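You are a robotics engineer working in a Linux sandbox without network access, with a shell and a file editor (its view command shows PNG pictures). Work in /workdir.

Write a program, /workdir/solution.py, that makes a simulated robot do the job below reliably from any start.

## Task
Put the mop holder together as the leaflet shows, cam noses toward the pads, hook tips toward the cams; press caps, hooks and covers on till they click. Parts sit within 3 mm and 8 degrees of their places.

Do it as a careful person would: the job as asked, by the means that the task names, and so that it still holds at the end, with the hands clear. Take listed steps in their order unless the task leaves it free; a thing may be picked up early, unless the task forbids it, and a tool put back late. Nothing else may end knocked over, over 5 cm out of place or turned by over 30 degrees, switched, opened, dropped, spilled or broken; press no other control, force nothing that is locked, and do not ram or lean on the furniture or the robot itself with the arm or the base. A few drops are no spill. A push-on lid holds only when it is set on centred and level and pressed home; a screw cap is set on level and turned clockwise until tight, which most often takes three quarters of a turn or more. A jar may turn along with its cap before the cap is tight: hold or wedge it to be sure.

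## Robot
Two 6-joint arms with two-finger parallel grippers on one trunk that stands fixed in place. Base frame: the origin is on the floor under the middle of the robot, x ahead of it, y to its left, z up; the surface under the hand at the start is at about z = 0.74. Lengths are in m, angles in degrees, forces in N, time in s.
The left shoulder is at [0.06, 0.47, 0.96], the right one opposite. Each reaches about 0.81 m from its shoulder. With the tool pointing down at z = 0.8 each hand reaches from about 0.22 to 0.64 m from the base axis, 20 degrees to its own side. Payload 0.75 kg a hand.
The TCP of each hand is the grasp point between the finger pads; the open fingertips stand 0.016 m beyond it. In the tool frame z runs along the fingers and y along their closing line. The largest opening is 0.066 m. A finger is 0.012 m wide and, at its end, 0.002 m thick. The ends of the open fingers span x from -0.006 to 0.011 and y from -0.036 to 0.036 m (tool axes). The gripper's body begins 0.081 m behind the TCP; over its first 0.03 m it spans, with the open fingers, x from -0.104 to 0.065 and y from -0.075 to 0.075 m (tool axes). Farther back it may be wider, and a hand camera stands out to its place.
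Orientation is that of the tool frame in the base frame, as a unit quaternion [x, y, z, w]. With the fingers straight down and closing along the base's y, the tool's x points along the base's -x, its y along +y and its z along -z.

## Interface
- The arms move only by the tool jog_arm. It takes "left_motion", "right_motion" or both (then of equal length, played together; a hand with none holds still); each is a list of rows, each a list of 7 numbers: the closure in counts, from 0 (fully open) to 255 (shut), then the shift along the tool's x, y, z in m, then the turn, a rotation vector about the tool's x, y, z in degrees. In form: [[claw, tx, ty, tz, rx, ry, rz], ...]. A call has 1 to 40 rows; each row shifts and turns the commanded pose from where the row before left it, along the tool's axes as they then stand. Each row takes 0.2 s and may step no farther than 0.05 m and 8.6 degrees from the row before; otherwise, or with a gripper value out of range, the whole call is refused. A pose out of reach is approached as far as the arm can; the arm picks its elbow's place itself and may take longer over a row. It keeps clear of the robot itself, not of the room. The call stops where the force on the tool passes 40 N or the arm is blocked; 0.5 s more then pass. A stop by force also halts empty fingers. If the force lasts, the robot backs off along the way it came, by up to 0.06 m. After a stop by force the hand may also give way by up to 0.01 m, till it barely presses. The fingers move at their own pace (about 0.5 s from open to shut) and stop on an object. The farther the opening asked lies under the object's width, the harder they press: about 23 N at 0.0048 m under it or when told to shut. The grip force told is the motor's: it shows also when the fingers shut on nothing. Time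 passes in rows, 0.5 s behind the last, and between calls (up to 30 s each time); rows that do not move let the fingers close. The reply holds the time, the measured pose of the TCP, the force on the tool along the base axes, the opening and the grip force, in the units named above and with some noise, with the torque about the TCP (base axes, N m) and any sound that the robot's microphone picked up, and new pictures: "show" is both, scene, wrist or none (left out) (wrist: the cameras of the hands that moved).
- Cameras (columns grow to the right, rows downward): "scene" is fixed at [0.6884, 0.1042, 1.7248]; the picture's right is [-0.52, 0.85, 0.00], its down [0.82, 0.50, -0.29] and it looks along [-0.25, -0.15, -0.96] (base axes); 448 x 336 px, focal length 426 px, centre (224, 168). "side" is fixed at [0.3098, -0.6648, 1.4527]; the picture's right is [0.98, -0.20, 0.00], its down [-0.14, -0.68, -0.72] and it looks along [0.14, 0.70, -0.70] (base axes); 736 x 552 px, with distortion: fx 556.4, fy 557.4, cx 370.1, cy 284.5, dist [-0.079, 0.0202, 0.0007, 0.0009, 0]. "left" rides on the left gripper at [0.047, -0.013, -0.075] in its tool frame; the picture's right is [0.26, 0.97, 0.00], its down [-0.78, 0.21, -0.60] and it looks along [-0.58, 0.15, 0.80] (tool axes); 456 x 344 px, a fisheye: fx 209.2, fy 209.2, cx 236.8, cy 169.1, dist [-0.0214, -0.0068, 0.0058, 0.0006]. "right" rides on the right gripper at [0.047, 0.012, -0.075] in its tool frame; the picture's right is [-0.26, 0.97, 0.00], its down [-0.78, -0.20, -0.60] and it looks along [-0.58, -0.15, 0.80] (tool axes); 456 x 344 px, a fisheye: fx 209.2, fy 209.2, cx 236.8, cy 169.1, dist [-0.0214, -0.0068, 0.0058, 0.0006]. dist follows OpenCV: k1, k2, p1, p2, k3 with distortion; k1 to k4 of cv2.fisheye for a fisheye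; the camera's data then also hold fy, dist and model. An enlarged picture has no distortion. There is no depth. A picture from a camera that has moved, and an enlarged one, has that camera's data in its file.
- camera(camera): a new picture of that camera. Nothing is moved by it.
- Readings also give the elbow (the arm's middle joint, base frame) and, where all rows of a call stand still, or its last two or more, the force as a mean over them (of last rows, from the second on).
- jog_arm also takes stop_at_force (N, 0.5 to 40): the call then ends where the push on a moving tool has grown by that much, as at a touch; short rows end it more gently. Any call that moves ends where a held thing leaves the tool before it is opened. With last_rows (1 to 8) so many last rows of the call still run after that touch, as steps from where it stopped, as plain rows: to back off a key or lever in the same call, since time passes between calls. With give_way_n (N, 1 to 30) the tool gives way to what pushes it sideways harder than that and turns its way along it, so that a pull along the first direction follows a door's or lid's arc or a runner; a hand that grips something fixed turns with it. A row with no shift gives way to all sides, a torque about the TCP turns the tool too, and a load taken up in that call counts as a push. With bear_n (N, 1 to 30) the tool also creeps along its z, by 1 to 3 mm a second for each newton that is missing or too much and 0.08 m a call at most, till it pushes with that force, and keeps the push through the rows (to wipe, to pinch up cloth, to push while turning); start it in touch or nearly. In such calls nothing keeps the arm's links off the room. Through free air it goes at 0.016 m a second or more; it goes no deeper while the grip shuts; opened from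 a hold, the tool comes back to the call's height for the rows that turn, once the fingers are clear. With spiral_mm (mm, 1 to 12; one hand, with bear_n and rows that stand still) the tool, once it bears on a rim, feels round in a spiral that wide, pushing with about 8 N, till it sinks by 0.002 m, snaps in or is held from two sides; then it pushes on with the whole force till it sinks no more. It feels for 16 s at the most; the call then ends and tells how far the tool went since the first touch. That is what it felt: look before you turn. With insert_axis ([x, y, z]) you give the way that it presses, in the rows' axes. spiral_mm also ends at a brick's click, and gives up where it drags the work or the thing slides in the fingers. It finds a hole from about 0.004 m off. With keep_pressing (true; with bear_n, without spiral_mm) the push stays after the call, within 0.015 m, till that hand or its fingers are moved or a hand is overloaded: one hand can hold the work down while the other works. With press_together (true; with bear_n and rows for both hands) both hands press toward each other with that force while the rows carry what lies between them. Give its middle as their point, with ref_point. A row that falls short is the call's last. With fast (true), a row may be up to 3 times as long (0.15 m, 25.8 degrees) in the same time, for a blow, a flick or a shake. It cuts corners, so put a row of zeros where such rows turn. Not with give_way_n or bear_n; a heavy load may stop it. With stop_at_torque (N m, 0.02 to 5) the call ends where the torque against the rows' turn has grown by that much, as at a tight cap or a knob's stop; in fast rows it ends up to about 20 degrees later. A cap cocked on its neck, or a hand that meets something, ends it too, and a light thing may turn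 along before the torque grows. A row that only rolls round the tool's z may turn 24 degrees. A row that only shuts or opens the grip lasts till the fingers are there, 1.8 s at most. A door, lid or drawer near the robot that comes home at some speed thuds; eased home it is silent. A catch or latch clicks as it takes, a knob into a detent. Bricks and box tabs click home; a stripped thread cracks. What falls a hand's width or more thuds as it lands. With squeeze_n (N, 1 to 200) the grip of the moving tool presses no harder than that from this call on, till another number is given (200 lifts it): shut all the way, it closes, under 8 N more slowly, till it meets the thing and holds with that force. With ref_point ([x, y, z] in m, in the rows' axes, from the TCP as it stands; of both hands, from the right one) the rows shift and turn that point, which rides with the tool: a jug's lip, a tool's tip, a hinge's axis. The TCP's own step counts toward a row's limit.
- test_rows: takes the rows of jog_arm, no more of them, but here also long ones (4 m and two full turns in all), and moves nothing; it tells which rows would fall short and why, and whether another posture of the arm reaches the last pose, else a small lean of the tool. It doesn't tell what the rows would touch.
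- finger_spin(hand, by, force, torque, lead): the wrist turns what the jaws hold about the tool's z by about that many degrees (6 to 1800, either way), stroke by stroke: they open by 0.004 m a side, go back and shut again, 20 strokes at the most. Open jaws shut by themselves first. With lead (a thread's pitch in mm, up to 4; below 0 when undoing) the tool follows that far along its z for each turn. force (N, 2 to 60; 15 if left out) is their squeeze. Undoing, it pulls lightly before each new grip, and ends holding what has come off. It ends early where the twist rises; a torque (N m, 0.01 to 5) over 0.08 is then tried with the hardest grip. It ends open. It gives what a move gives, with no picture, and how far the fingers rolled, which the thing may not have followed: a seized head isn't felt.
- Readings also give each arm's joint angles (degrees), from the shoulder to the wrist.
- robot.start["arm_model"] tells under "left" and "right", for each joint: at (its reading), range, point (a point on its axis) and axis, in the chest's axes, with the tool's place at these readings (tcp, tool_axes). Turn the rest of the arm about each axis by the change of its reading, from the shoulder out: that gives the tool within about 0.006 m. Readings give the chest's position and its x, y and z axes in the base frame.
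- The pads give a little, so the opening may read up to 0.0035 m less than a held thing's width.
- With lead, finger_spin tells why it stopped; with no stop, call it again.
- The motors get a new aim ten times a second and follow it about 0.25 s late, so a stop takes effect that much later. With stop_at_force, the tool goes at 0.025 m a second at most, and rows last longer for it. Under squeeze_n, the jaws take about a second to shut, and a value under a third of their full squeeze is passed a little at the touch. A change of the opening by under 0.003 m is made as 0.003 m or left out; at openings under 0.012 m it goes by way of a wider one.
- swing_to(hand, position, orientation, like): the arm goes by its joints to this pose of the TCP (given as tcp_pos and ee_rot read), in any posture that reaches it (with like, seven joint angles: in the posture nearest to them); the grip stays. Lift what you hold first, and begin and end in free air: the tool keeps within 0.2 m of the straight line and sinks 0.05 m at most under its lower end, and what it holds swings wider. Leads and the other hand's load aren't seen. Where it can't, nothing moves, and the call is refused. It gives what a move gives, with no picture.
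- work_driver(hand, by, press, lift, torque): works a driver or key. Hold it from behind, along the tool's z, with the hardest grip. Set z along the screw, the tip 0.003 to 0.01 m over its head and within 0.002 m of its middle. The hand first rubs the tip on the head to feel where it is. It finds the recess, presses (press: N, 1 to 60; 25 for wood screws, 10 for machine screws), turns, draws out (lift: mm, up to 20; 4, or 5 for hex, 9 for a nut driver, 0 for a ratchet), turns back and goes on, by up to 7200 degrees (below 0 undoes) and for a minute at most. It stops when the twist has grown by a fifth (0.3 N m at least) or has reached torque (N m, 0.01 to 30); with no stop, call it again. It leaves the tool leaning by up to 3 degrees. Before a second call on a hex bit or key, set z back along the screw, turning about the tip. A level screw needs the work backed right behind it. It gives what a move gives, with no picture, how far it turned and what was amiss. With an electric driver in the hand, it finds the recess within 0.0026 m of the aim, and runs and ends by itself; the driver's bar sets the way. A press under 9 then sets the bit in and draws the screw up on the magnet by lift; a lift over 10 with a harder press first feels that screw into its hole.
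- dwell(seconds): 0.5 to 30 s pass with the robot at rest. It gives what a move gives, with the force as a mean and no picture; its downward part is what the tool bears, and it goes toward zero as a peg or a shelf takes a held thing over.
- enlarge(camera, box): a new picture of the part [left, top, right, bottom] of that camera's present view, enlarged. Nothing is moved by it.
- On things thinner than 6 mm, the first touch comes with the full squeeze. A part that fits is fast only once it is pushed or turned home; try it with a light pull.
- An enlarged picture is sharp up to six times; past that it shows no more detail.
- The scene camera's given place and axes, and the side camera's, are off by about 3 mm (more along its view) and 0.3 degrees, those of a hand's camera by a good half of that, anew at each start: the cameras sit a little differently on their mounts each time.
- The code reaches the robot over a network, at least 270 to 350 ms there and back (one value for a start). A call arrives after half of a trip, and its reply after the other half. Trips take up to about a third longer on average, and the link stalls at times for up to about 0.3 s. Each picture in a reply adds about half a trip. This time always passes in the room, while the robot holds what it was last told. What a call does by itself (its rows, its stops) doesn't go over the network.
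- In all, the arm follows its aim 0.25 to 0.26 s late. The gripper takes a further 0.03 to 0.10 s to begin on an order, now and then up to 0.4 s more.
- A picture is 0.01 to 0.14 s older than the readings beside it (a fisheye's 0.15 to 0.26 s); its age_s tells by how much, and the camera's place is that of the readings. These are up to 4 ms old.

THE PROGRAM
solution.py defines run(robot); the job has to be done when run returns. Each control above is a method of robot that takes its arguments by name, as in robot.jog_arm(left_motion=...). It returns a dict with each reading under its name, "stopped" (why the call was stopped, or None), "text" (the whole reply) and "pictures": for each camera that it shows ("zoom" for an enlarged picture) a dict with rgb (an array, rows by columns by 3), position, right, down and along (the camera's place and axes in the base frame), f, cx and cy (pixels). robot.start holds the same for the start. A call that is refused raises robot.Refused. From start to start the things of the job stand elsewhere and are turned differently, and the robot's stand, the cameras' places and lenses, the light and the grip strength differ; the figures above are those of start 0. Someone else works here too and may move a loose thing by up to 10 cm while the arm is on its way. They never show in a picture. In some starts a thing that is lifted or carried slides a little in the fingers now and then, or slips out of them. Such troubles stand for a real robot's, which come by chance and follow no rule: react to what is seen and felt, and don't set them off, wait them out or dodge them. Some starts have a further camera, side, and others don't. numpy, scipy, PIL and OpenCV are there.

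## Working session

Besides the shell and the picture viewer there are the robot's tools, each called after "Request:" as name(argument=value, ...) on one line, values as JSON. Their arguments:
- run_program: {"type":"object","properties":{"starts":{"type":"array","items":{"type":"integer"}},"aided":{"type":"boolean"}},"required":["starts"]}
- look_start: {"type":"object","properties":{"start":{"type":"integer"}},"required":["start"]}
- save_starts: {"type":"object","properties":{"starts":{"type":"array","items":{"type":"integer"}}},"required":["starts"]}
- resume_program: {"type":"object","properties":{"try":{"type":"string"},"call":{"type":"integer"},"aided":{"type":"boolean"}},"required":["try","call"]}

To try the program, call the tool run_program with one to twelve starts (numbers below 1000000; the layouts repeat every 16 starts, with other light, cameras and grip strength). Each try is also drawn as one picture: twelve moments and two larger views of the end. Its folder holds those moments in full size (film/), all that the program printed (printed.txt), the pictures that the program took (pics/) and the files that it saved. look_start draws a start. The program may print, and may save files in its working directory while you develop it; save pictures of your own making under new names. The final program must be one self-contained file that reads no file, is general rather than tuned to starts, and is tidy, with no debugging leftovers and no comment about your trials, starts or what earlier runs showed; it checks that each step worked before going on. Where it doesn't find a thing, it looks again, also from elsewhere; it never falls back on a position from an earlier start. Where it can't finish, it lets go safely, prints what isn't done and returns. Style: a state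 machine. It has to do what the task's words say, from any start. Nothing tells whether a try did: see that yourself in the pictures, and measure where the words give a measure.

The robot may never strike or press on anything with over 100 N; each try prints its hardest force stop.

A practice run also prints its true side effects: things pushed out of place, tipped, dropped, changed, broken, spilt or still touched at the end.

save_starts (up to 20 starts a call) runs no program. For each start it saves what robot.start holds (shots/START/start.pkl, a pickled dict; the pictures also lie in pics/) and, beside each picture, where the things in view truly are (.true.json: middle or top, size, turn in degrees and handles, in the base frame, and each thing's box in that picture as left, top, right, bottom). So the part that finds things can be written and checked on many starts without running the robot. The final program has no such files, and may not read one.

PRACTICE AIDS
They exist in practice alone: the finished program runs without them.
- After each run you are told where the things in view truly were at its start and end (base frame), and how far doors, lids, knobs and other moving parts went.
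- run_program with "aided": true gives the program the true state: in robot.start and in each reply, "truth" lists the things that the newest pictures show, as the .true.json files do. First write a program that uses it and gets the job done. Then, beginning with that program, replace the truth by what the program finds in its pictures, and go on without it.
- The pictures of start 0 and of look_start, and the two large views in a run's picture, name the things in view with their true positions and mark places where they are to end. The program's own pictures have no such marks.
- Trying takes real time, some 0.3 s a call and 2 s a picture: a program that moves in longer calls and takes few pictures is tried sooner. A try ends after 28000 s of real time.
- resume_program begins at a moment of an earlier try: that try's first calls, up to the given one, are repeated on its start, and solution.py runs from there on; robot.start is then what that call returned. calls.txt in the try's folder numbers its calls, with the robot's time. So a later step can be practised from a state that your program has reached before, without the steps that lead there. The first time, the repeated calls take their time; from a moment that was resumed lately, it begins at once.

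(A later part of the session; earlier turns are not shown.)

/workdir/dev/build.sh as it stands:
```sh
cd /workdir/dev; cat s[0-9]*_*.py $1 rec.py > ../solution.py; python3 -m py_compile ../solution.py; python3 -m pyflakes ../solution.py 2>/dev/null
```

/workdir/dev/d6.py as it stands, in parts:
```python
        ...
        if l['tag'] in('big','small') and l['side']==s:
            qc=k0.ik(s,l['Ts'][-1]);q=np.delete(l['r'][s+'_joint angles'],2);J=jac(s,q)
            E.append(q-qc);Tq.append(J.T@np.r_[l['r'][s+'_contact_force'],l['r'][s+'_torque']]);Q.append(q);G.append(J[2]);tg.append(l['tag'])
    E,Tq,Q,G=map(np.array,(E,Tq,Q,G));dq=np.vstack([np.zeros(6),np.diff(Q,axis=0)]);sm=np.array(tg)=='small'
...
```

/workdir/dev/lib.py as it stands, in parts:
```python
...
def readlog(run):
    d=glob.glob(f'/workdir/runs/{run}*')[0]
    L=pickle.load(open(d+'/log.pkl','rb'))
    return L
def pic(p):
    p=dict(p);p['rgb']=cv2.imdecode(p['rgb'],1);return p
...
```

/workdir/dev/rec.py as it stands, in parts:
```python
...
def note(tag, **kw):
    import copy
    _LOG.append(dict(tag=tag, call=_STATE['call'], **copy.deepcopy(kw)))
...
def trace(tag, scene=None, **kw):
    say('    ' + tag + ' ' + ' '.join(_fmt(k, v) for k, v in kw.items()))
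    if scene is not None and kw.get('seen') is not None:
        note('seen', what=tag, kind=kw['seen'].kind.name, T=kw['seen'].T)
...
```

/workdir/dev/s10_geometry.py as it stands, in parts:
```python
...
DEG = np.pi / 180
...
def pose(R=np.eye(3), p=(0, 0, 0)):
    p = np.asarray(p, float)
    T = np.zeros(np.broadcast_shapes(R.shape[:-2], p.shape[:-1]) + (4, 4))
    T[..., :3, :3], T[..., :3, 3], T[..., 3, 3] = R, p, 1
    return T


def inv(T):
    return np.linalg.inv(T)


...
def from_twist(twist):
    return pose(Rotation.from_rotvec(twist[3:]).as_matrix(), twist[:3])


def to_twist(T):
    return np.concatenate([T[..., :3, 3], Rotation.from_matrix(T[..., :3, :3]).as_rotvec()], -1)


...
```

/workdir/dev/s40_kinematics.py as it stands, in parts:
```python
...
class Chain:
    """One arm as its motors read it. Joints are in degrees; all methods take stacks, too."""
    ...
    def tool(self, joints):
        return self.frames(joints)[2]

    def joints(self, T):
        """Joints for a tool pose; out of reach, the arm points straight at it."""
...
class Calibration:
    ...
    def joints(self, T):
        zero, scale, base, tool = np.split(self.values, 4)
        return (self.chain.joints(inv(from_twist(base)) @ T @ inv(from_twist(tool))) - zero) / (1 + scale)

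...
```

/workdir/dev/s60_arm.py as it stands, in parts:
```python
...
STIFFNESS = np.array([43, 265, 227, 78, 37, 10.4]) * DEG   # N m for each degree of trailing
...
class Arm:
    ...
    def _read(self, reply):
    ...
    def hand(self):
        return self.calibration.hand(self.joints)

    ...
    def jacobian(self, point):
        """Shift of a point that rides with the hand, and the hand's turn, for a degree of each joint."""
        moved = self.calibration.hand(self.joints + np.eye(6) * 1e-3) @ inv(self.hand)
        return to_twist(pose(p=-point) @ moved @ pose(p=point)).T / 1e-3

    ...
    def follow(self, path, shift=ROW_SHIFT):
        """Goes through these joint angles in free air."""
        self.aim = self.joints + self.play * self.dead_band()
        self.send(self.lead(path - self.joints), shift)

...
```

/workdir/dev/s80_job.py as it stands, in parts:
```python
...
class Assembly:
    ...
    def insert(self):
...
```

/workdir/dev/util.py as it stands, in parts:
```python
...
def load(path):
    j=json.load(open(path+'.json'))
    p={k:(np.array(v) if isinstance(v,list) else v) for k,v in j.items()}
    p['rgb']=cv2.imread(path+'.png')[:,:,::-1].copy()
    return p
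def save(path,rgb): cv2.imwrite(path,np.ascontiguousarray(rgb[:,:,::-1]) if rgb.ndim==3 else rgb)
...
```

```bash
cd /workdir; cat > dev/tr.sh <<'E'
grep -vE "fix |GRASP|CARRY|ALIGN *$|INSERT|RELEASE|VERIFY|CHOOSE|SET_DOWN|${2:-XXXX}" /workdir/runs/$1*/trace.txt | cut -c1-4,11-170 | sed 's/fixed=True/F/; s/fixed=False/-/; s/  */ /g; s/depth=/d/; s/newtons=/N/; s/force=/f/; s/err=/e/; s/cha=/c/; s/gap=/g/; s/\. / /g; s/-0\.0/0/g'
E
sh dev/tr.sh 007 " held | at err| hover | grip " | sed -n '/APPROACH cap/,$p' | head -120; python3 - <<'E'
import sys;sys.path.insert(0,'dev')
from lib import *
L=readlog('007');n=0
for e in L:
    if e['tag']=='call' and e['name']=='jog_arm':
        ex=[k for k in e['r'] if not k.startswith(('left','right','chest')) and k not in('clock','stopped','text','pictures','truth')]
        if ex: print(e['call'],{k:e['r'][k] for k in ex})
E
```

```text
 345 APPROACH cap at [-298 42 7.] -> 80 STOPOVER left c10.1 w21 tilt -0>0 q[56 57 53 2 68 -1.]
 369 down e[2.2 0.2 0.9 0.3 -0.5 -0.1]
 371 APPROACH cap at [ -49 -138 7.] -> 80 right c5.1 w21 tilt 5>5 q[35 54 53 1 69 3.]
 397 aligned e[0.0 0.4 0.5 -0.1 -0.4 0]
 398 in d6.5 N0 e[0.1 1.1 9.3 0.3 -0.4 0] f[1.2 2.1 3.1] g19.6
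 399 in d13.0 N0 e[-0.1 0.1 1.9 0.3 -0.5 0.0] f[0.1 -1.0 3.2] g19.6
 400 in d13.0 N3 e[-0.1 0.1 1.6 0.2 -0.5 0.0] f[-9.1 -7.5 7.7] g19.6
 401 in d13.0 N8 e[0 0.1 1.6 0.2 -0.6 0.0] f[-6.4 -3.7 11.6] g19.6
 402 in d13.0 N14 e[0.0 0.0 0.5 0.1 -0.6 0.0] f[5.0 3.8 20.2] g19.6
 403 in d13.0 N20 e[0.2 -0.2 0.6 0.0 -0.6 0.1] f[-5.6 -4.6 22.2] g19.6
 404 in d13.0 N26 e[0.4 -0.9 -1.4 -0.2 -0.6 0.1] f[-0.2 -0.2 25.5] g19.6
 405 in d13.0 N32 e[0.5 -1.1 -1.9 -0.2 -0.5 -0.1] f[8.5 5.9 31.3] g19.2
 410 verify o0.90 s0.94 v0.99 c[-0.1 -0.2 0.2 0.1 -0.1 -1.5] F
 410 APPROACH cap at [-288 103 7.] -> -20 left c8.3 w21 tilt 30>30 q[47 61 44 0 43 1.]
 440 aligned e[-1.0 0.6 -0.6 -0.4 1.5 0.0]
 441 in d5.9 N0 e[-1.0 -0.3 5.4 -0.4 1.2 -0.1] f[3.4 -3.1 2.5] g19.9
 442 in d11.9 N0 e[-0.9 -0.4 1.7 -0.4 1.1 -0.1] f[2.5 -2.5 3.4] g19.9
 443 in d11.9 N3 e[-0.7 -0.3 0.7 -0.4 1.0 -0.1] f[3.3 -3.6 8.7] g19.9
 444 in d11.9 N8 e[-1.0 -0.4 0.6 -0.4 1.0 -0.2] f[13.7 -15.0 10.7] g19.9
 445 in d11.9 N14 e[-2.8 -0.4 -0.8 -0.5 1.5 -0.3] f[14.5 -15.6 14.9] g19.9
 446 RECOVER 
 448 SURVEY 
 452 APPROACH cap at [-20 16 41.] -> -20 right c6.0 w21 tilt 20>20 q[42 58 48 3 56 -6.]
 478 aligned e[0.1 -0.1 -0.6 0.1 0.2 0]
 479 in d6.0 N0 e[-0.2 0 7.0 0.2 0.3 0] f[1.6 0.7 0.2] g19.9
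 480 in d11.9 N0 e[-0.4 0.5 2.5 0.2 0.3 0] f[1.0 0.0 1.2] g19.9
 481 in d11.9 N3 e[-0.1 0.3 2.4 0.2 0.3 -0.1] f[-2.9 -1.4 4.1] g19.9
 482 in d11.9 N8 e[0.1 0.2 2.4 0.2 0.2 -0.2] f[-3.5 -4.4 9.1] g19.9
 483 in d11.9 N14 e[0.3 0.3 2.4 0.2 0.1 -0.2] f[5.3 3.0 14.4] g19.9
 484 in d11.9 N20 e[1.1 -0.5 1.9 0 0 -0.1] f[15.7 13.6 20.9] g19.9
 485 in d11.9 N26 e[1.4 -3.7 -2.0 -0.5 -0.5 0.2] f[13.1 12.0 23.5] g19.9
 486 in d11.9 N32 e[1.5 -3.8 -2.1 -0.4 -0.7 0.4] f[-0.9 -0.8 25.8] g19.9
 491 verify o0.94 s0.99 v0.98 c[0.5 0.6 0.4 -1.7 0.1 1.1] F
 491 APPROACH cap at [-114 72 7.] -> -120 left c8.6 w21 tilt 25>25 q[ 40 48 69 6 37 -10.]
 528 aligned e[0.7 -0.1 -3.6 0.3 -1.0 -0.1]
 529 in d8.9 N0 e[3.6 -0.5 7.7 0.2 -1.8 0.1] f[-4.5 4.1 6.7] g19.6
 530 in d8.9 N3 e[4.5 -0.9 7.4 0.1 -2.0 0.2] f[-4.1 3.7 9.8] g19.6
 531 in d8.9 N8 e[3.2 -1.8 6.2 0.1 -1.8 -0.1] f[1.3 -1.1 12.2] g19.6
 532 in d8.9 N14 e[2.4 -1.5 5.8 0.2 -1.5 0] f[1.2 -1.1 18.2] g19.6
 533 in d8.9 N20 e[-4.1 0.5 -4.2 0.7 0.2 -0.2] f[9.5 -8.6 20.3] g19.6
 534 in d8.9 N26 e[-4.3 0.7 -4.3 0.9 0.2 -0.2] f[4.8 -5.2 23.3] g19.6
 535 in d8.9 N32 e[-4.5 0.7 -4.4 0.9 0.3 -0.3] f[3.2 -2.9 27.7] g19.6
 540 verify o0.96 s0.99 v0.97 c[-0.6 0.4 0.1 -0.6 0.1 -1.2] F
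 540 APPROACH hook at [300 -95 33.] -> -120 right c14.2 w8 tilt 45>45 q[ 41 64 45 45 50 -73.]
 573 aligned e[-0.3 -1.1 0.0 -0.1 -1.3 0.1]
 574 in d7.5 N0 e[-0.4 -1.8 9.3 -0.1 -1.2 0.2] f[-6.3 -6.3 3.8] g6.6
 575 in d15.0 N0 e[0.4 -1.3 1.2 0.0 -1.2 0.3] f[-8.4 -7.3 4.9] g6.6
 576 in d15.0 N3 e[0.3 -2.0 -2.7 -0.3 -1.3 0.1] f[-11.2 -9.7 6.3] g6.6
 577 in d15.0 N8 e[0.4 -2.2 -3.1 -0.1 -1.0 0.4] f[10.9 9.1 10.4] g6.6
 578 in d15.0 N14 e[0.2 -2.7 -3.5 -0.1 -1.1 0.4] f[3.4 3.8 15.7] g6.6
 579 in d15.0 N20 e[0.1 -2.8 -3.5 0.1 -1.1 0.6] f[3.7 4.8 20.7] g7.0
 580 in d15.0 N26 e[0.2 -3.1 -3.6 0.4 -1.1 0.9] f[13.7 15.3 24.8] g7.0
 581 in d15.0 N32 e[0.2 -3.3 -3.7 0.6 -1.1 1.2] f[8.5 10.7 29.6] g7.0
 586 verify o0.84 s0.96 v0.82 c[-0.5 0.4 -3.8 2.9 0.8 5.2] F
 586 APPROACH hook at [241 -94 34.] -> -20 right c5.7 w12 tilt 15>15 q[ 48 55 51 -10 64 52.]
 615 aligned e[0.3 -0.5 -1.0 -0.3 0 0.0]
 616 in d7.0 N0 e[-0.1 -0.8 9.4 -0.3 0.0 0] f[-0.1 -1.3 4.3] g10.9
 617 in d14.0 N0 e[-0.1 0.3 3.3 -0.1 0.1 0] f[2.6 1.7 3.0] g10.9
 618 in d14.0 N3 e[0.3 -0.1 -0.7 -0.3 0.2 0] f[6.5 8.1 7.1] g10.9
 619 in d14.0 N8 e[0.4 -0.1 -0.5 -0.3 0.1 -0.1] f[-4.7 -6.3 10.1] g10.9
 620 in d14.0 N14 e[0.6 -0.2 -0.6 -0.4 0.1 -0.1] f[-1.5 -3.7 16.6] g10.9
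 621 in d14.0 N20 e[0.8 -0.3 -0.6 -0.4 -0.1 -0.2] f[-0.8 -2.1 21.6] g10.9
 622 in d14.0 N26 e[0.3 0 -1.4 -0.3 0.0 -0.1] f[6.3 4.5 25.2] g10.9
 623 in d14.0 N32 e[0.4 -0.1 -1.3 -0.3 0.1 -0.2] f[6.0 5.1 30.0] g10.9
 628 verify o0.94 s0.92 v0.97 c[0.3 -0.3 0.3 0.8 -0.1 0.3] F
 628 APPROACH hook at [180 -93 29.] -> 80 right c5.2 w12 tilt 1>0 q[37 49 61 2 71 35.]
 657 aligned e[0.1 -1.0 -1.9 -1.0 -0.4 0.2]
 658 in d6.5 N0 e[-0.8 0.3 12.0 -0.6 -0.2 0.2] f[1.2 2.0 3.2] g10.9
 659 in d13.1 N0 e[-1.2 0.9 8.0 -0.5 -0.1 0.2] f[0.8 0.6 6.0] g10.9
 660 in d13.1 N3 e[0.2 -0.3 0.7 -0.7 -0.6 -0.2] f[-3.4 -2.5 2.8] g10.9
 661 in d13.1 N8 e[0.5 -0.3 -0.1 -0.6 -0.7 0] f[4.8 4.0 10.5] g10.9
 662 in d13.1 N14 e[0.5 -0.2 -0.2 -0.7 -0.7 0] f[-5.4 -3.1 15.7] g10.9
 663 in d13.1 N20 e[0.5 -0.2 -1.0 -0.8 -0.7 0.0] f[0.7 0.2 20.6] g10.9
 664 in d13.1 N26 e[0.7 -0.2 -1.5 -0.7 -0.7 0.1] f[4.1 3.2 26.6] g10.9
 665 in d13.1 N32 e[0.7 -0.5 -1.9 -0.8 -0.7 0.0] f[2.4 1.9 30.4] g10.9
 670 verify o0.95 s0.85 v0.98 c[0.4 -0.4 -0.3 -0.2 0.4 -1.5] F
 670 APPROACH cover at [-375 -137 8.] -> -167 left c6.5 w58 tilt 10>10 q[ 35 56 52 10 67 -60.]
 701 aligned e[0 0.2 0.7 0.7 -0.6 -0.1]
 702 in d7.0 N0 e[-0.2 0 7.2 0.5 -0.5 0.1] f[2.8 -1.8 2.8] g57.0
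 703 in d14.1 N0 e[-0.6 -0.1 0.6 0.4 -0.4 0.0] f[4.1 -1.7 4.4] g57.0
 704 in d14.1 N3 e[-0.6 0 0.5 0.7 -0.2 -0.2] f[-10.1 8.1 7.8] g57.0
 705 in d14.1 N8 e[-0.7 -0.2 0.1 0.5 0.0 -0.2] f[8.5 -4.4 15.6] g57.0
 706 in d14.1 N14 e[-0.7 -0.3 -0.1 0.3 -0.2 -0.4] f[7.3 -4.4 21.0] g57.0
 707 in d14.1 N20 e[-0.6 -0.3 -0.4 0.4 -0.2 -0.5] f[-5.5 4.1 24.5] g57.0
 708 in d14.1 N26 e[-0.4 -0.2 -2.6 0.5 -0.3 -0.4] f[8.9 -5.8 28.6] g57.4
 709 in d14.1 N32 e[-0.5 -0.1 -2.7 0.5 -0.3 -0.4] f[4.0 -2.4 32.7] g57.4
 714 verify o0.99 s0.98 v0.99 c[-0.5 -0.1 0.2 0.9 0.3 -0.7] F
 714 APPROACH cover at [ 190 -145 8.] -> 167 right c6.1 w58 tilt 0>0 q[ 28 47 71 2 64 -64.]
 744 aligned e[0.4 -1.0 -3.8 -0.1 -0.1 -0.1]
 745 in d4.8 N0 e[0.8 -2.1 8.5 -0.3 -0.2 -0.1] f[-1.3 -1.3 5.3] g57.0
 746 in d9.6 N0 e[1.1 -2.7 8.4 -0.4 -0.3 0.1] f[-4.0 -2.0 13.5] g57.0
 747 in d9.6 N3 e[1.4 -3.2 8.3 -0.5 -0.4 0.3] f[-11.0 -5.5 16.1] g57.0
 748 in d9.6 N8 e[1.4 -3.3 7.9 -0.6 -0.4 0.5] f[-3.4 -1.9 21.1] g57.0
 749 in d9.6 N14 e[1.5 -3.3 6.8 -0.7 -0.3 0.3] f[-3.1 -2.0 24.6] g57.4
 750 in d9.6 N20 e[0.9 -3.6 5.9 -0.6 -0.3 -0.1] f[2.0 0.7 29.8] g57.4
 751 in d9.6 N26 e[-0.3 -3.3 -1.7 -0.4 -0.2 -0.5] f[10.9 3.8 17.6] g58.8
 752 in d9.6 N32 e[-0.6 -3.0 -5.3 -0.3 0.0 -0.3] f[3.8 1.1 27.9] g57.4
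 757 verify o0.98 s0.99 v0.99 c[-0.1 2.6 4.5 -6.0 1.2 -1.3] F
 757 FINISH 
402 {'heard': 'snap'}
445 {'heard': 'snap'}
446 {'stops so far': '1, the hardest at 46 N', 'stopped in row 3 (left hand)': 'the force on the tool passed its limit at 46 N (the readings are from after the stop); the commanded pose is now the measured one'}
447 {'stops so far': '1, the hardest at 46 N'}
448 {'stops so far': '1, the hardest at 46 N'}
449 {'stops so far': '1, the hardest at 46 N'}
450 {'stops so far': '1, the hardest at 46 N'}
451 {'stops so far': '1, the hardest at 46 N'}
453 {'stops so far': '1, the hardest at 46 N'}
454 {'stops so far': '1, the hardest at 46 N'}
455 {'stops so far': '1, the hardest at 46 N'}
456 {'stops so far': '1, the hardest at 46 N'}
458 {'stops so far': '1, the hardest at 46 N'}
459 {'stops so far': '1, the hardest at 46 N'}
460 {'stops so far': '1, the hardest at 46 N'}
461 {'stops so far': '1, the hardest at 46 N'}
462 {'stops so far': '1, the hardest at 46 N'}
463 {'stops so far': '1, the hardest at 46 N'}
464 {'stops so far': '1, the hardest at 46 N'}
465 {'stops so far': '1, the hardest at 46 N'}
466 {'stops so far': '1, the hardest at 46 N'}
467 {'stops so far': '1, the hardest at 46 N'}
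468 {'stops so far': '1, the hardest at 46 N'}
470 {'stops so far': '1, the hardest at 46 N'}
471 {'stops so far': '1, the hardest at 46 N'}
472 {'stops so far': '1, the hardest at 46 N'}
474 {'stops so far': '1, the hardest at 46 N'}
475 {'stops so far': '1, the hardest at 46 N'}
476 {'stops so far': '1, the hardest at 46 N'}
477 {'stops so far': '1, the hardest at 46 N'}
479 {'stops so far': '1, the hardest at 46 N'}
480 {'stops so far': '1, the hardest at 46 N'}
481 {'stops so far': '1, the hardest at 46 N'}
482 {'stops so far': '1, the hardest at 46 N'}
483 {'stops so far': '1, the hardest at 46 N'}
484 {'stops so far': '1, the hardest at 46 N'}
485 {'stops so far': '1, the hardest at 46 N'}
486 {'stops so far': '1, the hardest at 46 N'}
487 {'stops so far': '1, the hardest at 46 N'}
488 {'stops so far': '1, the hardest at 46 N'}
489 {'stops so far': '1, the hardest at 46 N'}
490 {'stops so far': '1, the hardest at 46 N'}
492 {'stops so far': '1, the hardest at 46 N'}
493 {'stops so far': '1, the hardest at 46 N'}
494 {'stops so far': '1, the hardest at 46 N'}
495 {'stops so far': '1, the hardest at 46 N'}
496 {'stops so far': '1, the hardest at 46 N'}
498 {'stops so far': '1, the hardest at 46 N'}
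499 {'stops so far': '1, the hardest at 46 N'}
500 {'stops so far': '1, the hardest at 46 N'}
501 {'stops so far': '1, the hardest at 46 N'}
502 {'stops so far': '1, the hardest at 46 N'}
503 {'stops so far': '1, the hardest at 46 N'}
504 {'stops so far': '1, the hardest at 46 N'}
505 {'stops so far': '1, the hardest at 46 N'}
506 {'stops so far': '1, the hardest at 46 N'}
507 {'stops so far': '1, the hardest at 46 N'}
508 {'stops so far': '1, the hardest at 46 N'}
510 {'stops so far': '1, the hardest at 46 N'}
511 {'stops so far': '1, the hardest at 46 N'}
512 {'stops so far': '1, the hardest at 46 N'}
514 {'stops so far': '1, the hardest at 46 N'}
515 {'stops so far': '1, the hardest at 46 N'}
516 {'stops so far': '1, the hardest at 46 N'}
517 {'stops so far': '1, the hardest at 46 N'}
518 {'stops so far': '1, the hardest at 46 N'}
519 {'stops so far': '1, the hardest at 46 N'}
520 {'stops so far': '1, the hardest at 46 N'}
521 {'stops so far': '1, the hardest at 46 N'}
522 {'stops so far': '1, the hardest at 46 N'}
524 {'stops so far': '1, the hardest at 46 N'}
525 {'stops so far': '1, the hardest at 46 N'}
526 {'stops so far': '1, the hardest at 46 N'}
527 {'stops so far': '1, the hardest at 46 N'}
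528 {'stops so far': '1, the hardest at 46 N'}
529 {'stops so far': '1, the hardest at 46 N'}
530 {'stops so far': '1, the hardest at 46 N'}
531 {'stops so far': '1, the hardest at 46 N'}
532 {'stops so far': '1, the hardest at 46 N'}
533 {'heard': 'snap', 'stops so far': '1, the hardest at 46 N'}
534 {'stops so far': '1, the hardest at 46 N'}
535 {'stops so far': '1, the hardest at 46 N'}
536 {'stops so far': '1, the hardest at 46 N'}
537 {'stops so far': '1, the hardest at 46 N'}
538 {'stops so far': '1, the hardest at 46 N'}
539 {'stops so far': '1, the hardest at 46 N'}
541 {'stops so far': '1, the hardest at 46 N'}
542 {'stops so far': '1, the hardest at 46 N'}
543 {'stops so far': '1, the hardest at 46 N'}
544 {'stops so far': '1, the hardest at 46 N'}
545 {'stops so far': '1, the hardest at 46 N'}
547 {'stops so far': '1, the hardest at 46 N'}
548 {'stops so far': '1, the hardest at 46 N'}
549 {'stops so far': '1, the hardest at 46 N'}
550 {'stops so far': '1, the hardest at 46 N'}
551 {'stops so far': '1, the hardest at 46 N'}
552 {'stops so far': '1, the hardest at 46 N'}
553 {'stops so far': '1, the hardest at 46 N'}
555 {'stops so far': '1, the hardest at 46 N'}
556 {'stops so far': '1, the hardest at 46 N'}
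557 {'stops so far': '1, the hardest at 46 N'}
559 {'stops so far': '1, the hardest at 46 N'}
560 {'stops so far': '1, the hardest at 46 N'}
561 {'stops so far': '1, the hardest at 46 N'}
562 {'stops so far': '1, the hardest at 46 N'}
563 {'stops so far': '1, the hardest at 46 N'}
564 {'stops so far': '1, the hardest at 46 N'}
565 {'stops so far': '1, the hardest at 46 N'}
566 {'stops so far': '1, the hardest at 46 N'}
567 {'stops so far': '1, the hardest at 46 N'}
569 {'stops so far': '1, the hardest at 46 N'}
570 {'stops so far': '1, the hardest at 46 N'}
571 {'stops so far': '1, the hardest at 46 N'}
572 {'stops so far': '1, the hardest at 46 N'}
573 {'stops so far': '1, the hardest at 46 N'}
574 {'stops so far': '1, the hardest at 46 N'}
575 {'stops so far': '1, the hardest at 46 N'}
576 {'stops so far': '1, the hardest at 46 N'}
577 {'stops so far': '1, the hardest at 46 N'}
578 {'heard': 'snap', 'stops so far': '1, the hardest at 46 N'}
579 {'stops so far': '1, the hardest at 46 N'}
580 {'stops so far': '1, the hardest at 46 N'}
581 {'stops so far': '1, the hardest at 46 N'}
582 {'stops so far': '1, the hardest at 46 N'}
583 {'stops so far': '1, the hardest at 46 N'}
584 {'stops so far': '1, the hardest at 46 N'}
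585 {'stops so far': '1, the hardest at 46 N'}
587 {'stops so far': '1, the hardest at 46 N'}
588 {'stops so far': '1, the hardest at 46 N'}
589 {'stops so far': '1, the hardest at 46 N'}
591 {'stops so far': '1, the hardest at 46 N'}
592 {'stops so far': '1, the hardest at 46 N'}
593 {'stops so far': '1, the hardest at 46 N'}
594 {'stops so far': '1, the hardest at 46 N'}
595 {'stops so far': '1, the hardest at 46 N'}
596 {'stops so far': '1, the hardest at 46 N'}
597 {'stops so far': '1, the hardest at 46 N'}
598 {'stops so far': '1, the hardest at 46 N'}
599 {'stops so far': '1, the hardest at 46 N'}
601 {'stops so far': '1, the hardest at 46 N'}
602 {'stops so far': '1, the hardest at 46 N'}
603 {'stops so far': '1, the hardest at 46 N'}
605 {'stops so far': '1, the hardest at 46 N'}
606 {'stops so far': '1, the hardest at 46 N'}
607 {'stops so far': '1, the hardest at 46 N'}
608 {'stops so far': '1, the hardest at 46 N'}
609 {'stops so far': '1, the hardest at 46 N'}
611 {'stops so far': '1, the hardest at 46 N'}
612 {'stops so far': '1, the hardest at 46 N'}
613 {'stops so far': '1, the hardest at 46 N'}
614 {'stops so far': '1, the hardest at 46 N'}
615 {'stops so far': '1, the hardest at 46 N'}
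616 {'stops so far': '1, the hardest at 46 N'}
617 {'stops so far': '1, the hardest at 46 N'}
618 {'stops so far': '1, the hardest at 46 N'}
619 {'stops so far': '1, the hardest at 46 N'}
620 {'stops so far': '1, the hardest at 46 N'}
621 {'stops so far': '1, the hardest at 46 N'}
622 {'heard': 'snap', 'stops so far': '1, the hardest at 46 N'}
623 {'stops so far': '1, the hardest at 46 N'}
624 {'stops so far': '1, the hardest at 46 N'}
625 {'stops so far': '1, the hardest at 46 N'}
626 {'stops so far': '1, the hardest at 46 N'}
627 {'stops so far': '1, the hardest at 46 N'}
629 {'stops so far': '1, the hardest at 46 N'}
630 {'stops so far': '1, the hardest at 46 N'}
631 {'stops so far': '1, the hardest at 46 N'}
633 {'stops so far': '1, the hardest at 46 N'}
634 {'stops so far': '1, the hardest at 46 N'}
635 {'stops so far': '1, the hardest at 46 N'}
636 {'stops so far': '1, the hardest at 46 N'}
637 {'stops so far': '1, the hardest at 46 N'}
638 {'stops so far': '1, the hardest at 46 N'}
640 {'stops so far': '1, the hardest at 46 N'}
641 {'stops so far': '1, the hardest at 46 N'}
642 {'stops so far': '1, the hardest at 46 N'}
644 {'stops so far': '1, the hardest at 46 N'}
645 {'stops so far': '1, the hardest at 46 N'}
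646 {'stops so far': '1, the hardest at 46 N'}
647 {'stops so far': '1, the hardest at 46 N'}
648 {'stops so far': '1, the hardest at 46 N'}
649 {'stops so far': '1, the hardest at 46 N'}
650 {'stops so far': '1, the hardest at 46 N'}
651 {'stops so far': '1, the hardest at 46 N'}
653 {'stops so far': '1, the hardest at 46 N'}
654 {'stops so far': '1, the hardest at 46 N'}
655 {'stops so far': '1, the hardest at 46 N'}
656 {'stops so far': '1, the hardest at 46 N'}
657 {'stops so far': '1, the hardest at 46 N'}
658 {'stops so far': '1, the hardest at 46 N'}
659 {'stops so far': '1, the hardest at 46 N'}
660 {'stops so far': '1, the hardest at 46 N'}
661 {'stops so far': '1, the hardest at 46 N'}
662 {'stops so far': '1, the hardest at 46 N'}
663 {'heard': 'snap', 'stops so far': '1, the hardest at 46 N'}
664 {'stops so far': '1, the hardest at 46 N'}
665 {'stops so far': '1, the hardest at 46 N'}
666 {'stops so far': '1, the hardest at 46 N'}
667 {'stops so far': '1, the hardest at 46 N'}
668 {'stops so far': '1, the hardest at 46 N'}
669 {'stops so far': '1, the hardest at 46 N'}
671 {'stops so far': '1, the hardest at 46 N'}
672 {'stops so far': '1, the hardest at 46 N'}
673 {'stops so far': '1, the hardest at 46 N'}
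674 {'stops so far': '1, the hardest at 46 N'}
675 {'stops so far': '1, the hardest at 46 N'}
677 {'stops so far': '1, the hardest at 46 N'}
678 {'stops so far': '1, the hardest at 46 N'}
679 {'stops so far': '1, the hardest at 46 N'}
680 {'stops so far': '1, the hardest at 46 N'}
681 {'stops so far': '1, the hardest at 46 N'}
682 {'stops so far': '1, the hardest at 46 N'}
684 {'stops so far': '1, the hardest at 46 N'}
685 {'stops so far': '1, the hardest at 46 N'}
686 {'stops so far': '1, the hardest at 46 N'}
688 {'stops so far': '1, the hardest at 46 N'}
689 {'stops so far': '1, the hardest at 46 N'}
690 {'stops so far': '1, the hardest at 46 N'}
691 {'stops so far': '1, the hardest at 46 N'}
692 {'stops so far': '1, the hardest at 46 N'}
693 {'stops so far': '1, the hardest at 46 N'}
694 {'stops so far': '1, the hardest at 46 N'}
695 {'stops so far': '1, the hardest at 46 N'}
696 {'stops so far': '1, the hardest at 46 N'}
697 {'stops so far': '1, the hardest at 46 N'}
699 {'stops so far': '1, the hardest at 46 N'}
700 {'stops so far': '1, the hardest at 46 N'}
701 {'stops so far': '1, the hardest at 46 N'}
702 {'stops so far': '1, the hardest at 46 N'}
703 {'stops so far': '1, the hardest at 46 N'}
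704 {'stops so far': '1, the hardest at 46 N'}
705 {'stops so far': '1, the hardest at 46 N'}
706 {'stops so far': '1, the hardest at 46 N'}
707 {'stops so far': '1, the hardest at 46 N'}
708 {'heard': 'snap', 'stops so far': '1, the hardest at 46 N'}
709 {'stops so far': '1, the hardest at 46 N'}
710 {'stops so far': '1, the hardest at 46 N'}
711 {'stops so far': '1, the hardest at 46 N'}
712 {'stops so far': '1, the hardest at 46 N'}
713 {'stops so far': '1, the hardest at 46 N'}
715 {'stops so far': '1, the hardest at 46 N'}
716 {'stops so far': '1, the hardest at 46 N'}
717 {'stops so far': '1, the hardest at 46 N'}
718 {'stops so far': '1, the hardest at 46 N'}
719 {'stops so far': '1, the hardest at 46 N'}
721 {'stops so far': '1, the hardest at 46 N'}
722 {'stops so far': '1, the hardest at 46 N'}
723 {'stops so far': '1, the hardest at 46 N'}
724 {'stops so far': '1, the hardest at 46 N'}
725 {'stops so far': '1, the hardest at 46 N'}
726 {'stops so far': '1, the hardest at 46 N'}
727 {'stops so far': '1, the hardest at 46 N'}
728 {'stops so far': '1, the hardest at 46 N'}
729 {'stops so far': '1, the hardest at 46 N'}
731 {'stops so far': '1, the hardest at 46 N'}
732 {'stops so far': '1, the hardest at 46 N'}
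733 {'stops so far': '1, the hardest at 46 N'}
735 {'stops so far': '1, the hardest at 46 N'}
736 {'stops so far': '1, the hardest at 46 N'}
737 {'stops so far': '1, the hardest at 46 N'}
738 {'stops so far': '1, the hardest at 46 N'}
740 {'stops so far': '1, the hardest at 46 N'}
741 {'stops so far': '1, the hardest at 46 N'}
742 {'stops so far': '1, the hardest at 46 N'}
743 {'stops so far': '1, the hardest at 46 N'}
744 {'stops so far': '1, the hardest at 46 N'}
745 {'stops so far': '1, the hardest at 46 N'}
746 {'stops so far': '1, the hardest at 46 N'}
747 {'stops so far': '1, the hardest at 46 N'}
748 {'stops so far': '1, the hardest at 46 N'}
749 {'stops so far': '1, the hardest at 46 N'}
750 {'stops so far': '1, the hardest at 46 N'}
751 {'stops so far': '1, the hardest at 46 N'}
752 {'stops so far': '1, the hardest at 46 N'}
753 {'stops so far': '1, the hardest at 46 N'}
754 {'stops so far': '1, the hardest at 46 N'}
755 {'stops so far': '1, the hardest at 46 N'}
756 {'stops so far': '1, the hardest at 46 N'}
758 {'stops so far': '1, the hardest at 46 N'}
759 {'stops so far': '1, the hardest at 46 N'}
760 {'stops so far': '1, the hardest at 46 N'}
```

```bash
cd /workdir/dev; cat > j1.py <<'E'
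from lib import *
def joint_log(run):
    L=readlog(run);out={}
    class R: start=dict(L[0]['r'],pictures={c:pic(p) for c,p in L[0]['r']['pictures'].items()})
    for side in('left','right'):
        arm=Arm(R,side);T=arm.chain.tool(arm.joints);rows=[];qc=arm.joints.copy()
        for e in L:
            if e['tag']=='call' and side+'_motion' in e['kw']:
                path=[qc]
                for r in e['kw'][side+'_motion']:
                    T=T@from_twist(np.array(r[1:])*np.repeat([1,DEG],3));path.append(arm.chain.joints(T))
                q0=arm.joints;arm._read(e['r'])
                if e['r']['stopped']: T=arm.chain.tool(arm.joints);path.append(arm.joints)
                qc=path[-1];J=arm.jacobian(arm.hand[:3,3])/DEG
                W=np.r_[e['r'][side+'_contact_force'],e['r'][side+'_torque']]
                rows.append(dict(call=e['call'],path=np.array(path),q0=q0,q=arm.joints,qc=qc,tau=J.T@W,W=W,J=J,n=len(path)-1,raw=np.delete(e['r'][side+'_joint angles'],2)))
        out[side]=rows
    return out
if __name__=='__main__':
    D=joint_log('007');pickle.dump(D,open('/tmp/j.pkl','wb'))
    for r in D['right']:
        if 116<=r['call']<=132 or 733<=r['call']<=745:
            print(r['call'],r['n'],'dc',(r['qc']-r['path'][0])[:5],'dq',(r['q']-r['q0'])[:5],'e',(r['q']-r['qc'])[:5],'t/k',(r['tau']/STIFFNESS)[:5])
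E
python3 j1.py | sed 's/  */ /g; s/\[ /[/g; s/0\././g'
```

```text
116 1 dc [-.65 -1.75 1.18 .63 -1.52] dq [-.75 .01 1.07 .72 -1.34] e [-.19 1.79 -.98 .42 .81] t/k [-1.58 -.23 -.88 -.22 -4.7 ]
117 1 dc [. -.19 .01 .69 -.06] dq [-.03 -.21 .23 .29 -.36] e [-.22 1.76 -.76 .03 .51] t/k [-.45 -.26 -1.09 -.02 -5.88]
118 1 dc [. -.06 .13 .47 -. ] dq [.02 .04 -.13 .51 .3 ] e [-.2 1.87 -1.02 .07 .81] t/k [-.24 .54 .38 -.2 .17]
119 1 dc [.68 2.16 .38 -1.26 -1.41] dq [.94 .1 .71 -.92 -1.99] e [.07 -.19 -.69 .41 .24] t/k [-.16 -.34 -.21 .04 .01]
120 1 dc [-. . .67 -1.53 . ] dq [. .22 .25 -1.3 .24] e [.07 .03 -1.11 .64 .47] t/k [-.43 -.2 -.01 -. .46]
121 1 dc [. -. . -.27 .14] dq [-.02 -.03 .42 -.11 .03] e [.06 -. -.69 .8 .37] t/k [.06 -.21 -.02 .09 .65]
122 1 dc [-. . -. -.11 -.73] dq [.01 .1 -.02 -.3 -.42] e [.07 .1 -.71 .62 .67] t/k [.01 -.02 .37 .05 2.46]
123 1 dc [-. . -. .33 . ] dq [. .11 .02 .2 -.08] e [.07 .21 -.69 .49 .59] t/k [-.47 .06 .31 -.2 1.94]
124 1 dc [.01 -.02 -1.67 -.28 1.37] dq [-.02 .22 -1.97 -.11 1.62] e [.04 .44 -.99 .66 .84] t/k [.11 .41 .99 -.03 4.73]
126 1 dc [-. .36 -.01 .35 .38] dq [.04 .32 -.14 .01 .25] e [.08 .4 -1.12 .33 .71] t/k [.27 .39 .91 -.08 4.3 ]
127 1 dc [-. .1 -. -. .24] dq [-.02 .08 -.1 .19 .11] e [.07 .38 -1.21 .52 .58] t/k [.24 .08 .34 -.06 1.85]
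128 1 dc [-. .07 . -.3 .22] dq [. -.03 .12 -.3 .03] e [.07 .28 -1.1 .53 .39] t/k [-.45 -.35 -.37 .06 -1.13]
129 1 dc [. -. . .37 .12] dq [-.03 .06 -.06 -.01 .31] e [.04 .34 -1.16 .15 .58] t/k [.29 .14 .47 -.06 2.33]
130 1 dc [. .09 -.17 .26 -. ] dq [.01 -.03 .06 .11 -.03] e [.05 .22 -.93 -. .56] t/k [.12 -.19 -.11 -.01 .02]
131 2 dc [-. .52 1.25 .02 -1.28] dq [. .03 1.42 . -1.39] e [.06 -.28 -.76 -.02 .45] t/k [-.2 -.49 -.51 .01 -1.3 ]
132 2 dc [-. .53 .41 .02 -.94] dq [-.01 .38 .38 .1 -.81] e [.05 -.43 -.79 .06 .58] t/k [.03 -.61 -.31 .01 .46]
733 1 dc [-.38 .62 -.01 .37 -.75] dq [-.48 .79 -.43 .21 .08] e [.48 -.86 .86 .61 .32] t/k [-.32 .16 .8 -.15 3.72]
735 1 dc [1.35 1.13 -.79 -2.89 .53] dq [1.02 1.04 -.5 -2.29 -.02] e [.16 -.94 1.16 1.2 -.23] t/k [.32 .26 .78 .14 3.09]
736 1 dc [. . -.17 -.29 .08] dq [-.03 .03 -.25 -.51 .02] e [.13 -.91 1.08 .98 -.29] t/k [-.7 .08 .4 -.05 1.86]
737 1 dc [. . . .47 .15] dq [.03 .03 -.13 .21 .21] e [.16 -.88 .96 .72 -.23] t/k [-.18 .33 .85 -.07 3.1 ]
738 1 dc [-.02 .76 1.1 -.32 -1.28] dq [.06 .66 .38 -.22 -1.05] e [.23 -.98 .23 .82 .01] t/k [-.14 -.39 -.31 .06 -.14]
740 1 dc [. . . .32 -. ] dq [-.01 .27 .02 .09 -.07] e [.22 -.71 .25 .59 -.07] t/k [.05 -.08 .17 -.05 1.13]
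741 1 dc [. -. . .08 -.17] dq [. . . . .] e [.22 -.71 .25 .51 .1 ] t/k [.05 -.11 .16 -.07 1.16]
742 1 dc [. -. . .08 -.17] dq [.04 .05 .04 .21 .01] e [.25 -.66 .29 .65 .28] t/k [-.31 -.07 .26 -.11 1.76]
743 1 dc [. -. . -.41 -.28] dq [. .06 -.02 . . ] e [.26 -.6 .27 1.06 .56] t/k [.02 .03 .51 .06 2.66]
744 1 dc [-. . -. -.24 -.3 ] dq [-. -. .08 -.3 -.72] e [.26 -.6 .35 1. .15] t/k [-.38 -.17 -.18 -.03 -.15]
745 1 dc [-. .47 .08 -.02 -.55] dq [-.02 .12 .01 -.01 -.4 ] e [.24 -.96 .28 1.01 .3 ] t/k [-.4 -.45 -.11 -. 1.2 ]
```

```bash
cd /workdir/dev; cat > j2.py <<'E'
from lib import *
L=readlog('007')
for side in('left','right'):
    ch=Chain(side,np.array([0.06,0.47 if side=='left' else -0.47,0.96]))
    R=[(e,np.delete(e['r'][side+'_joint angles'],2),pose(Rotation.from_quat(e['r'][side+'_ee_rot']).as_matrix(),e['r'][side+'_tcp_pos'])) for e in L if e['tag']=='call' and e['name']=='jog_arm']
    d=np.array([to_twist(inv(ch.tool(q))@T)*U for e,q,T in R if side+'_motion' in e['kw']]);print(side,'fk-vs-read mean',d.mean(0),'sd',d.std(0))
    idle=[(b[1]-a[1],(b[2]-a[2])[:3,3]*1000) for a,b in zip(R,R[1:]) if side+'_motion' not in a[0]['kw'] and side+'_motion' not in b[0]['kw']]
    print(' idle dq sd',np.std([i[0] for i in idle],0)/1.414,'dp',np.std([i[1] for i in idle],0)/1.414)
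    if side=='right':
        for a,b in zip(R,R[1:]):
            if 117<=b[0]['call']<=130: print(b[0]['call'],b[1],b[2][:3,3]*1000,round(b[0]['r']['clock']-a[0]['r']['clock'],1))
E
python3 j2.py
```

```text
left fk-vs-read mean [-0.06 -0.02  0.08  0.   -0.04 -0.04] sd [0.33 0.3  0.3  0.05 0.06 0.06]
 idle dq sd [0.01 0.01 0.   0.   0.   0.  ] dp [0.02 0.02 0.01]
right fk-vs-read mean [-0.08 -0.02  0.09  0.01 -0.05  0.04] sd [0.27 0.25 0.31 0.06 0.06 0.06]
 idle dq sd [0. 0. 0. 0. 0. 0.] dp [0.01 0.02 0.01]
117 [ 32.6  54.6  46.    7.6  78.1 -61. ] [ 533.2 -136.4  831.5] 1.1
118 [ 32.6  54.7  45.9   8.1  78.4 -60.9] [ 531.7 -135.   832.1] 1.1
119 [ 33.6  54.8  46.6   7.2  76.4 -60.7] [ 530.8 -128.2  827.1] 1.1
120 [ 33.6  55.   46.9   5.9  76.7 -59.9] [ 531.2 -133.1  823. ] 1.1
121 [ 33.6  55.   47.3   5.8  76.7 -59.9] [ 529.8 -134.7  821.1] 1.1
122 [ 33.6  55.1  47.3   5.5  76.3 -59.6] [ 531.4 -134.7  820.1] 1.3
123 [ 33.6  55.2  47.3   5.7  76.2 -60.2] [ 530.9 -134.2  819. ] 1.1
124 [ 33.6  55.4  45.3   5.6  77.8 -59.8] [ 533.4 -133.1  826.9] 1.1
126 [ 33.6  55.7  45.2   5.6  78.1 -59.4] [ 532.4 -133.2  824.3] 1.8
127 [ 33.6  55.8  45.1   5.8  78.2 -59.9] [ 532.  -132.9  824.1] 1.1
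128 [ 33.6  55.8  45.2   5.5  78.2 -59.9] [ 532.  -134.1  823.7] 1.0
129 [ 33.6  55.8  45.1   5.5  78.5 -59.5] [ 531.4 -134.9  823.4] 1.1
130 [ 33.6  55.8  45.2   5.6  78.5 -59.9] [ 531.1 -134.5  823.4] 1.1
```

```bash
cd /workdir/dev; cat > j3.py <<'E'
from lib import *
D=pickle.load(open('/tmp/j.pkl','rb'))
A=[r for s in D for r in D[s]]
L=readlog('007');kw={e['call']:e['kw'] for e in L if e['tag']=='call'}
z=[r for r in A if np.abs(r['qc']-r['path'][0]).max()<1e-3 and list(kw[r['call']].values())[0][0][0] not in (255,)]
for r in z[:16]: print(r['call'],list(kw[r['call']].values())[0][0][0],r['q']-r['q0'],r['q']-r['qc'])
print(np.std([r['q']-r['q0'] for r in z],0))
for r in D['right']:
    if 117<=r['call']<=130: print('%.2f/%.2f'%((r['qc']-r['path'][0])[5],(r['q']-r['q0'])[5]),end=' ')
E
python3 j3.py
```

```text
25 158 [ 0.01 -0.28  0.39  0.01 -0.32  0.  ] [ 0.06  1.35 -0.66 -0.14  0.44  0.15]
27 0 [-0.   -0.03  0.05  0.   -0.03  0.  ] [ 0.06  1.32 -0.6  -0.14  0.41  0.15]
42 93 [ 0.    0.01  0.2   0.1  -0.2  -0.1 ] [ 0.25 -0.25 -0.38  0.23  0.39 -0.26]
72 128 [-0.02 -0.02  0.49  0.1   0.    0.  ] [-0.05  0.25 -1.15 -0.08  0.97  0.42]
74 0 [ 0.03  0.01 -0.12  0.51  0.17 -0.5 ] [ 0.05  2.15 -0.3   0.08  0.27  0.13]
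79 93 [ 0.03  0.12 -0.18 -0.02  0.01  0.  ] [-0.2  -0.34  0.24  0.27  0.08 -0.28]
94 93 [-0.01  0.02 -0.01 -0.   -0.32  0.  ] [-0.04 -0.11 -0.23 -0.17  0.51  0.08]
148 93 [ 0.01  0.01  0.04  0.1  -0.17 -0.1 ] [ 0.23 -0.45  0.49  0.26  0.22 -0.07]
180 128 [-0.01  0.17  0.12 -0.    0.33 -0.3 ] [-0.08 -0.14 -0.24  0.41  0.53 -0.22]
182 0 [ 0.1  -0.01 -0.11 -0.4   0.19  0.3 ] [-0.06  2.12 -0.39  0.06  0.52  0.09]
187 155 [-0.08  0.01 -0.01  0.3   0.09 -0.2 ] [ 0.15 -0.18 -0.19 -0.03  0.74 -0.44]
223 189 [ 0.    0.02 -0.09  0.   -0.5   0.1 ] [-0.17 -0.18  0.3   0.48  0.13 -0.68]
225 0 [ 0.   -0.29 -0.03 -0.3  -0.03  0.3 ] [-0.22  1.46 -0.03  0.23  0.19 -0.27]
352 120 [-0.03  0.2   0.04  0.09 -0.06  0.  ] [ 0.03 -0.22 -0.35  0.32  0.4  -0.05]
370 120 [-0.02  0.22 -0.11  0.19 -0.02 -0.1 ] [-0.15 -0.22 -0.07 -0.13  0.52 -0.41]
417 120 [ 0.06  0.09  0.14 -0.1  -0.27  0.3 ] [-0.19 -0.05 -0.51  1.11  0.16 -0.71]
[0.09 0.14 0.16 0.14 0.23 0.14]
-0.16/0.00 -0.22/0.10 0.55/0.20 0.86/0.80 0.09/0.00 0.00/0.30 -0.54/-0.60 0.70/0.40 -0.01/0.40 -0.65/-0.50 0.40/0.00 0.10/0.40 -0.62/-0.40 
```

```bash
cd /workdir/dev; cat > e8.py <<'E'

def run(robot):
    arm=Arm(robot,'right')
    q=np.array([35,50,50,5,70,-60.])
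    arm.follow(q[None]-[0,5,0,0,0,0]);arm.follow(q[None])
    def rec(tag,r): arm._read(r);note('q',what=tag,q=arm.joints,p=r['right_tcp_pos'],t=r['clock'])
    Z=[0,0,0,0,0,0,0]
    for i in range(30): rec('zero1',robot.jog_arm(right_motion=[Z]))
    for i in range(8): rec('dwell',robot.dwell(seconds=1))
    for i in range(15): rec('zero6',robot.jog_arm(right_motion=[Z]*6))
    for i in range(15): rec('stop',robot.jog_arm(right_motion=[Z],stop_at_force=30))
    for i in range(25): rec('down',robot.jog_arm(right_motion=[[0,0,0,0.001,0,0,0]]))
    for i in range(12): rec('zero1b',robot.jog_arm(right_motion=[Z]))
E
sh build.sh e8.py
```

```text
(no output)
```

Request:
run_program(starts=[32], aided=true)

```text
start 32: the program ran to its end; ended at 140 s after 107 calls; force stops 0; side effects: none; picture: runs/008_start32/film.png
truly, at the start (base frame, m): grip cam middle [0.485, 0.183, 0.761], turned -45.0 degrees; grip pad middle [0.59, -0.184, 0.763], turned -173.0 degrees; grip cam middle [0.401, 0.224, 0.761], turned -130.0 degrees; grip pad middle [0.596, -0.283, 0.763], turned 92.0 degrees; grip cam middle [0.467, 0.245, 0.761], turned 149.0 degrees; grip pad middle [0.407, -0.172, 0.763], turned 36.0 degrees; cam cap middle [0.557, 0.243, 0.756], turned -50.0 degrees; cam cap middle [0.62, 0.232, 0.756], turned -45.0 degrees; cam cap middle [0.587, 0.059, 0.756], turned -146.0 degrees; tool hook middle [0.42, -0.235, 0.782], turned -90.0 degrees; tool hook middle [0.42, -0.295, 0.782], turned -90.0 degrees; tool hook middle [0.42, -0.355, 0.782], turned -90.0 degrees; screw cover middle [0.379, 0.32, 0.756], turned 97.0 degrees; screw cover middle [0.369, -0.245, 0.756], turned 12.0 degrees; mop holder work board middle [0.485, -0.055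, 0.751], turned -90.0 degrees; holder rail middle [0.515, -0.055, 0.769], turned -90.0 degrees
truly, at the end (base frame, m): grip cam middle [0.485, 0.183, 0.761], turned -45.0 degrees; grip pad middle [0.59, -0.184, 0.763], turned -173.0 degrees; grip cam middle [0.401, 0.224, 0.761], turned -130.0 degrees; grip pad middle [0.596, -0.283, 0.763], turned 92.0 degrees; grip cam middle [0.467, 0.245, 0.761], turned 149.0 degrees; grip pad middle [0.407, -0.172, 0.763], turned 36.0 degrees; cam cap middle [0.557, 0.243, 0.756], turned -50.0 degrees; cam cap middle [0.62, 0.232, 0.756], turned -45.0 degrees; cam cap middle [0.587, 0.059, 0.756], turned -146.0 degrees; tool hook middle [0.42, -0.235, 0.782], turned -90.0 degrees; tool hook middle [0.42, -0.295, 0.782], turned -90.0 degrees; tool hook middle [0.42, -0.355, 0.782], turned -90.0 degrees; screw cover middle [0.379, 0.32, 0.756], turned 97.0 degrees; screw cover middle [0.369, -0.245, 0.756], turned 12.0 degrees; holder rail middle [0.515, -0.055, 0.769], turned -90.0 degrees; mop holder work board middle [0.485, -0.055, 0.751], turned -90.0 degrees
```

```bash
cd /workdir/dev; cat > j4.py <<'E'
from lib import *
L=[e for e in readlog('008') if e['tag']=='q']
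Q=np.array([e['q'] for e in L]);P=np.array([e['p'] for e in L])*1000;n=len(L)
im=np.full((640,n*9+20,3),255,np.uint8)
for k,(y,sc) in enumerate([(Q[:,i],60) for i in range(6)]+[(P[:,i],14) for i in range(3)]):
    y=y-y[0];y[68:93]-=np.linspace(1/25,1,25)*(y[92]-y[67]);y[93:]-=(Q[92,k]-Q[67,k]) if k<6 else (P[92,k-6]-P[67,k-6])
    cv2.line(im,(0,40+k*70),(2000,40+k*70),(200,200,200))
    cv2.polylines(im,[np.c_[np.arange(n)*9+10,40+k*70-y*sc].astype(np.int32)],False,(255,0,0) if k<6 else (0,0,255),1,cv2.LINE_AA)
for x in (30,38,53,68,93): cv2.line(im,(x*9+5,0),(x*9+5,640),(0,160,0))
save('/tmp/m.png',im)
E
python3 j4.py
```

```text
(no output)
```

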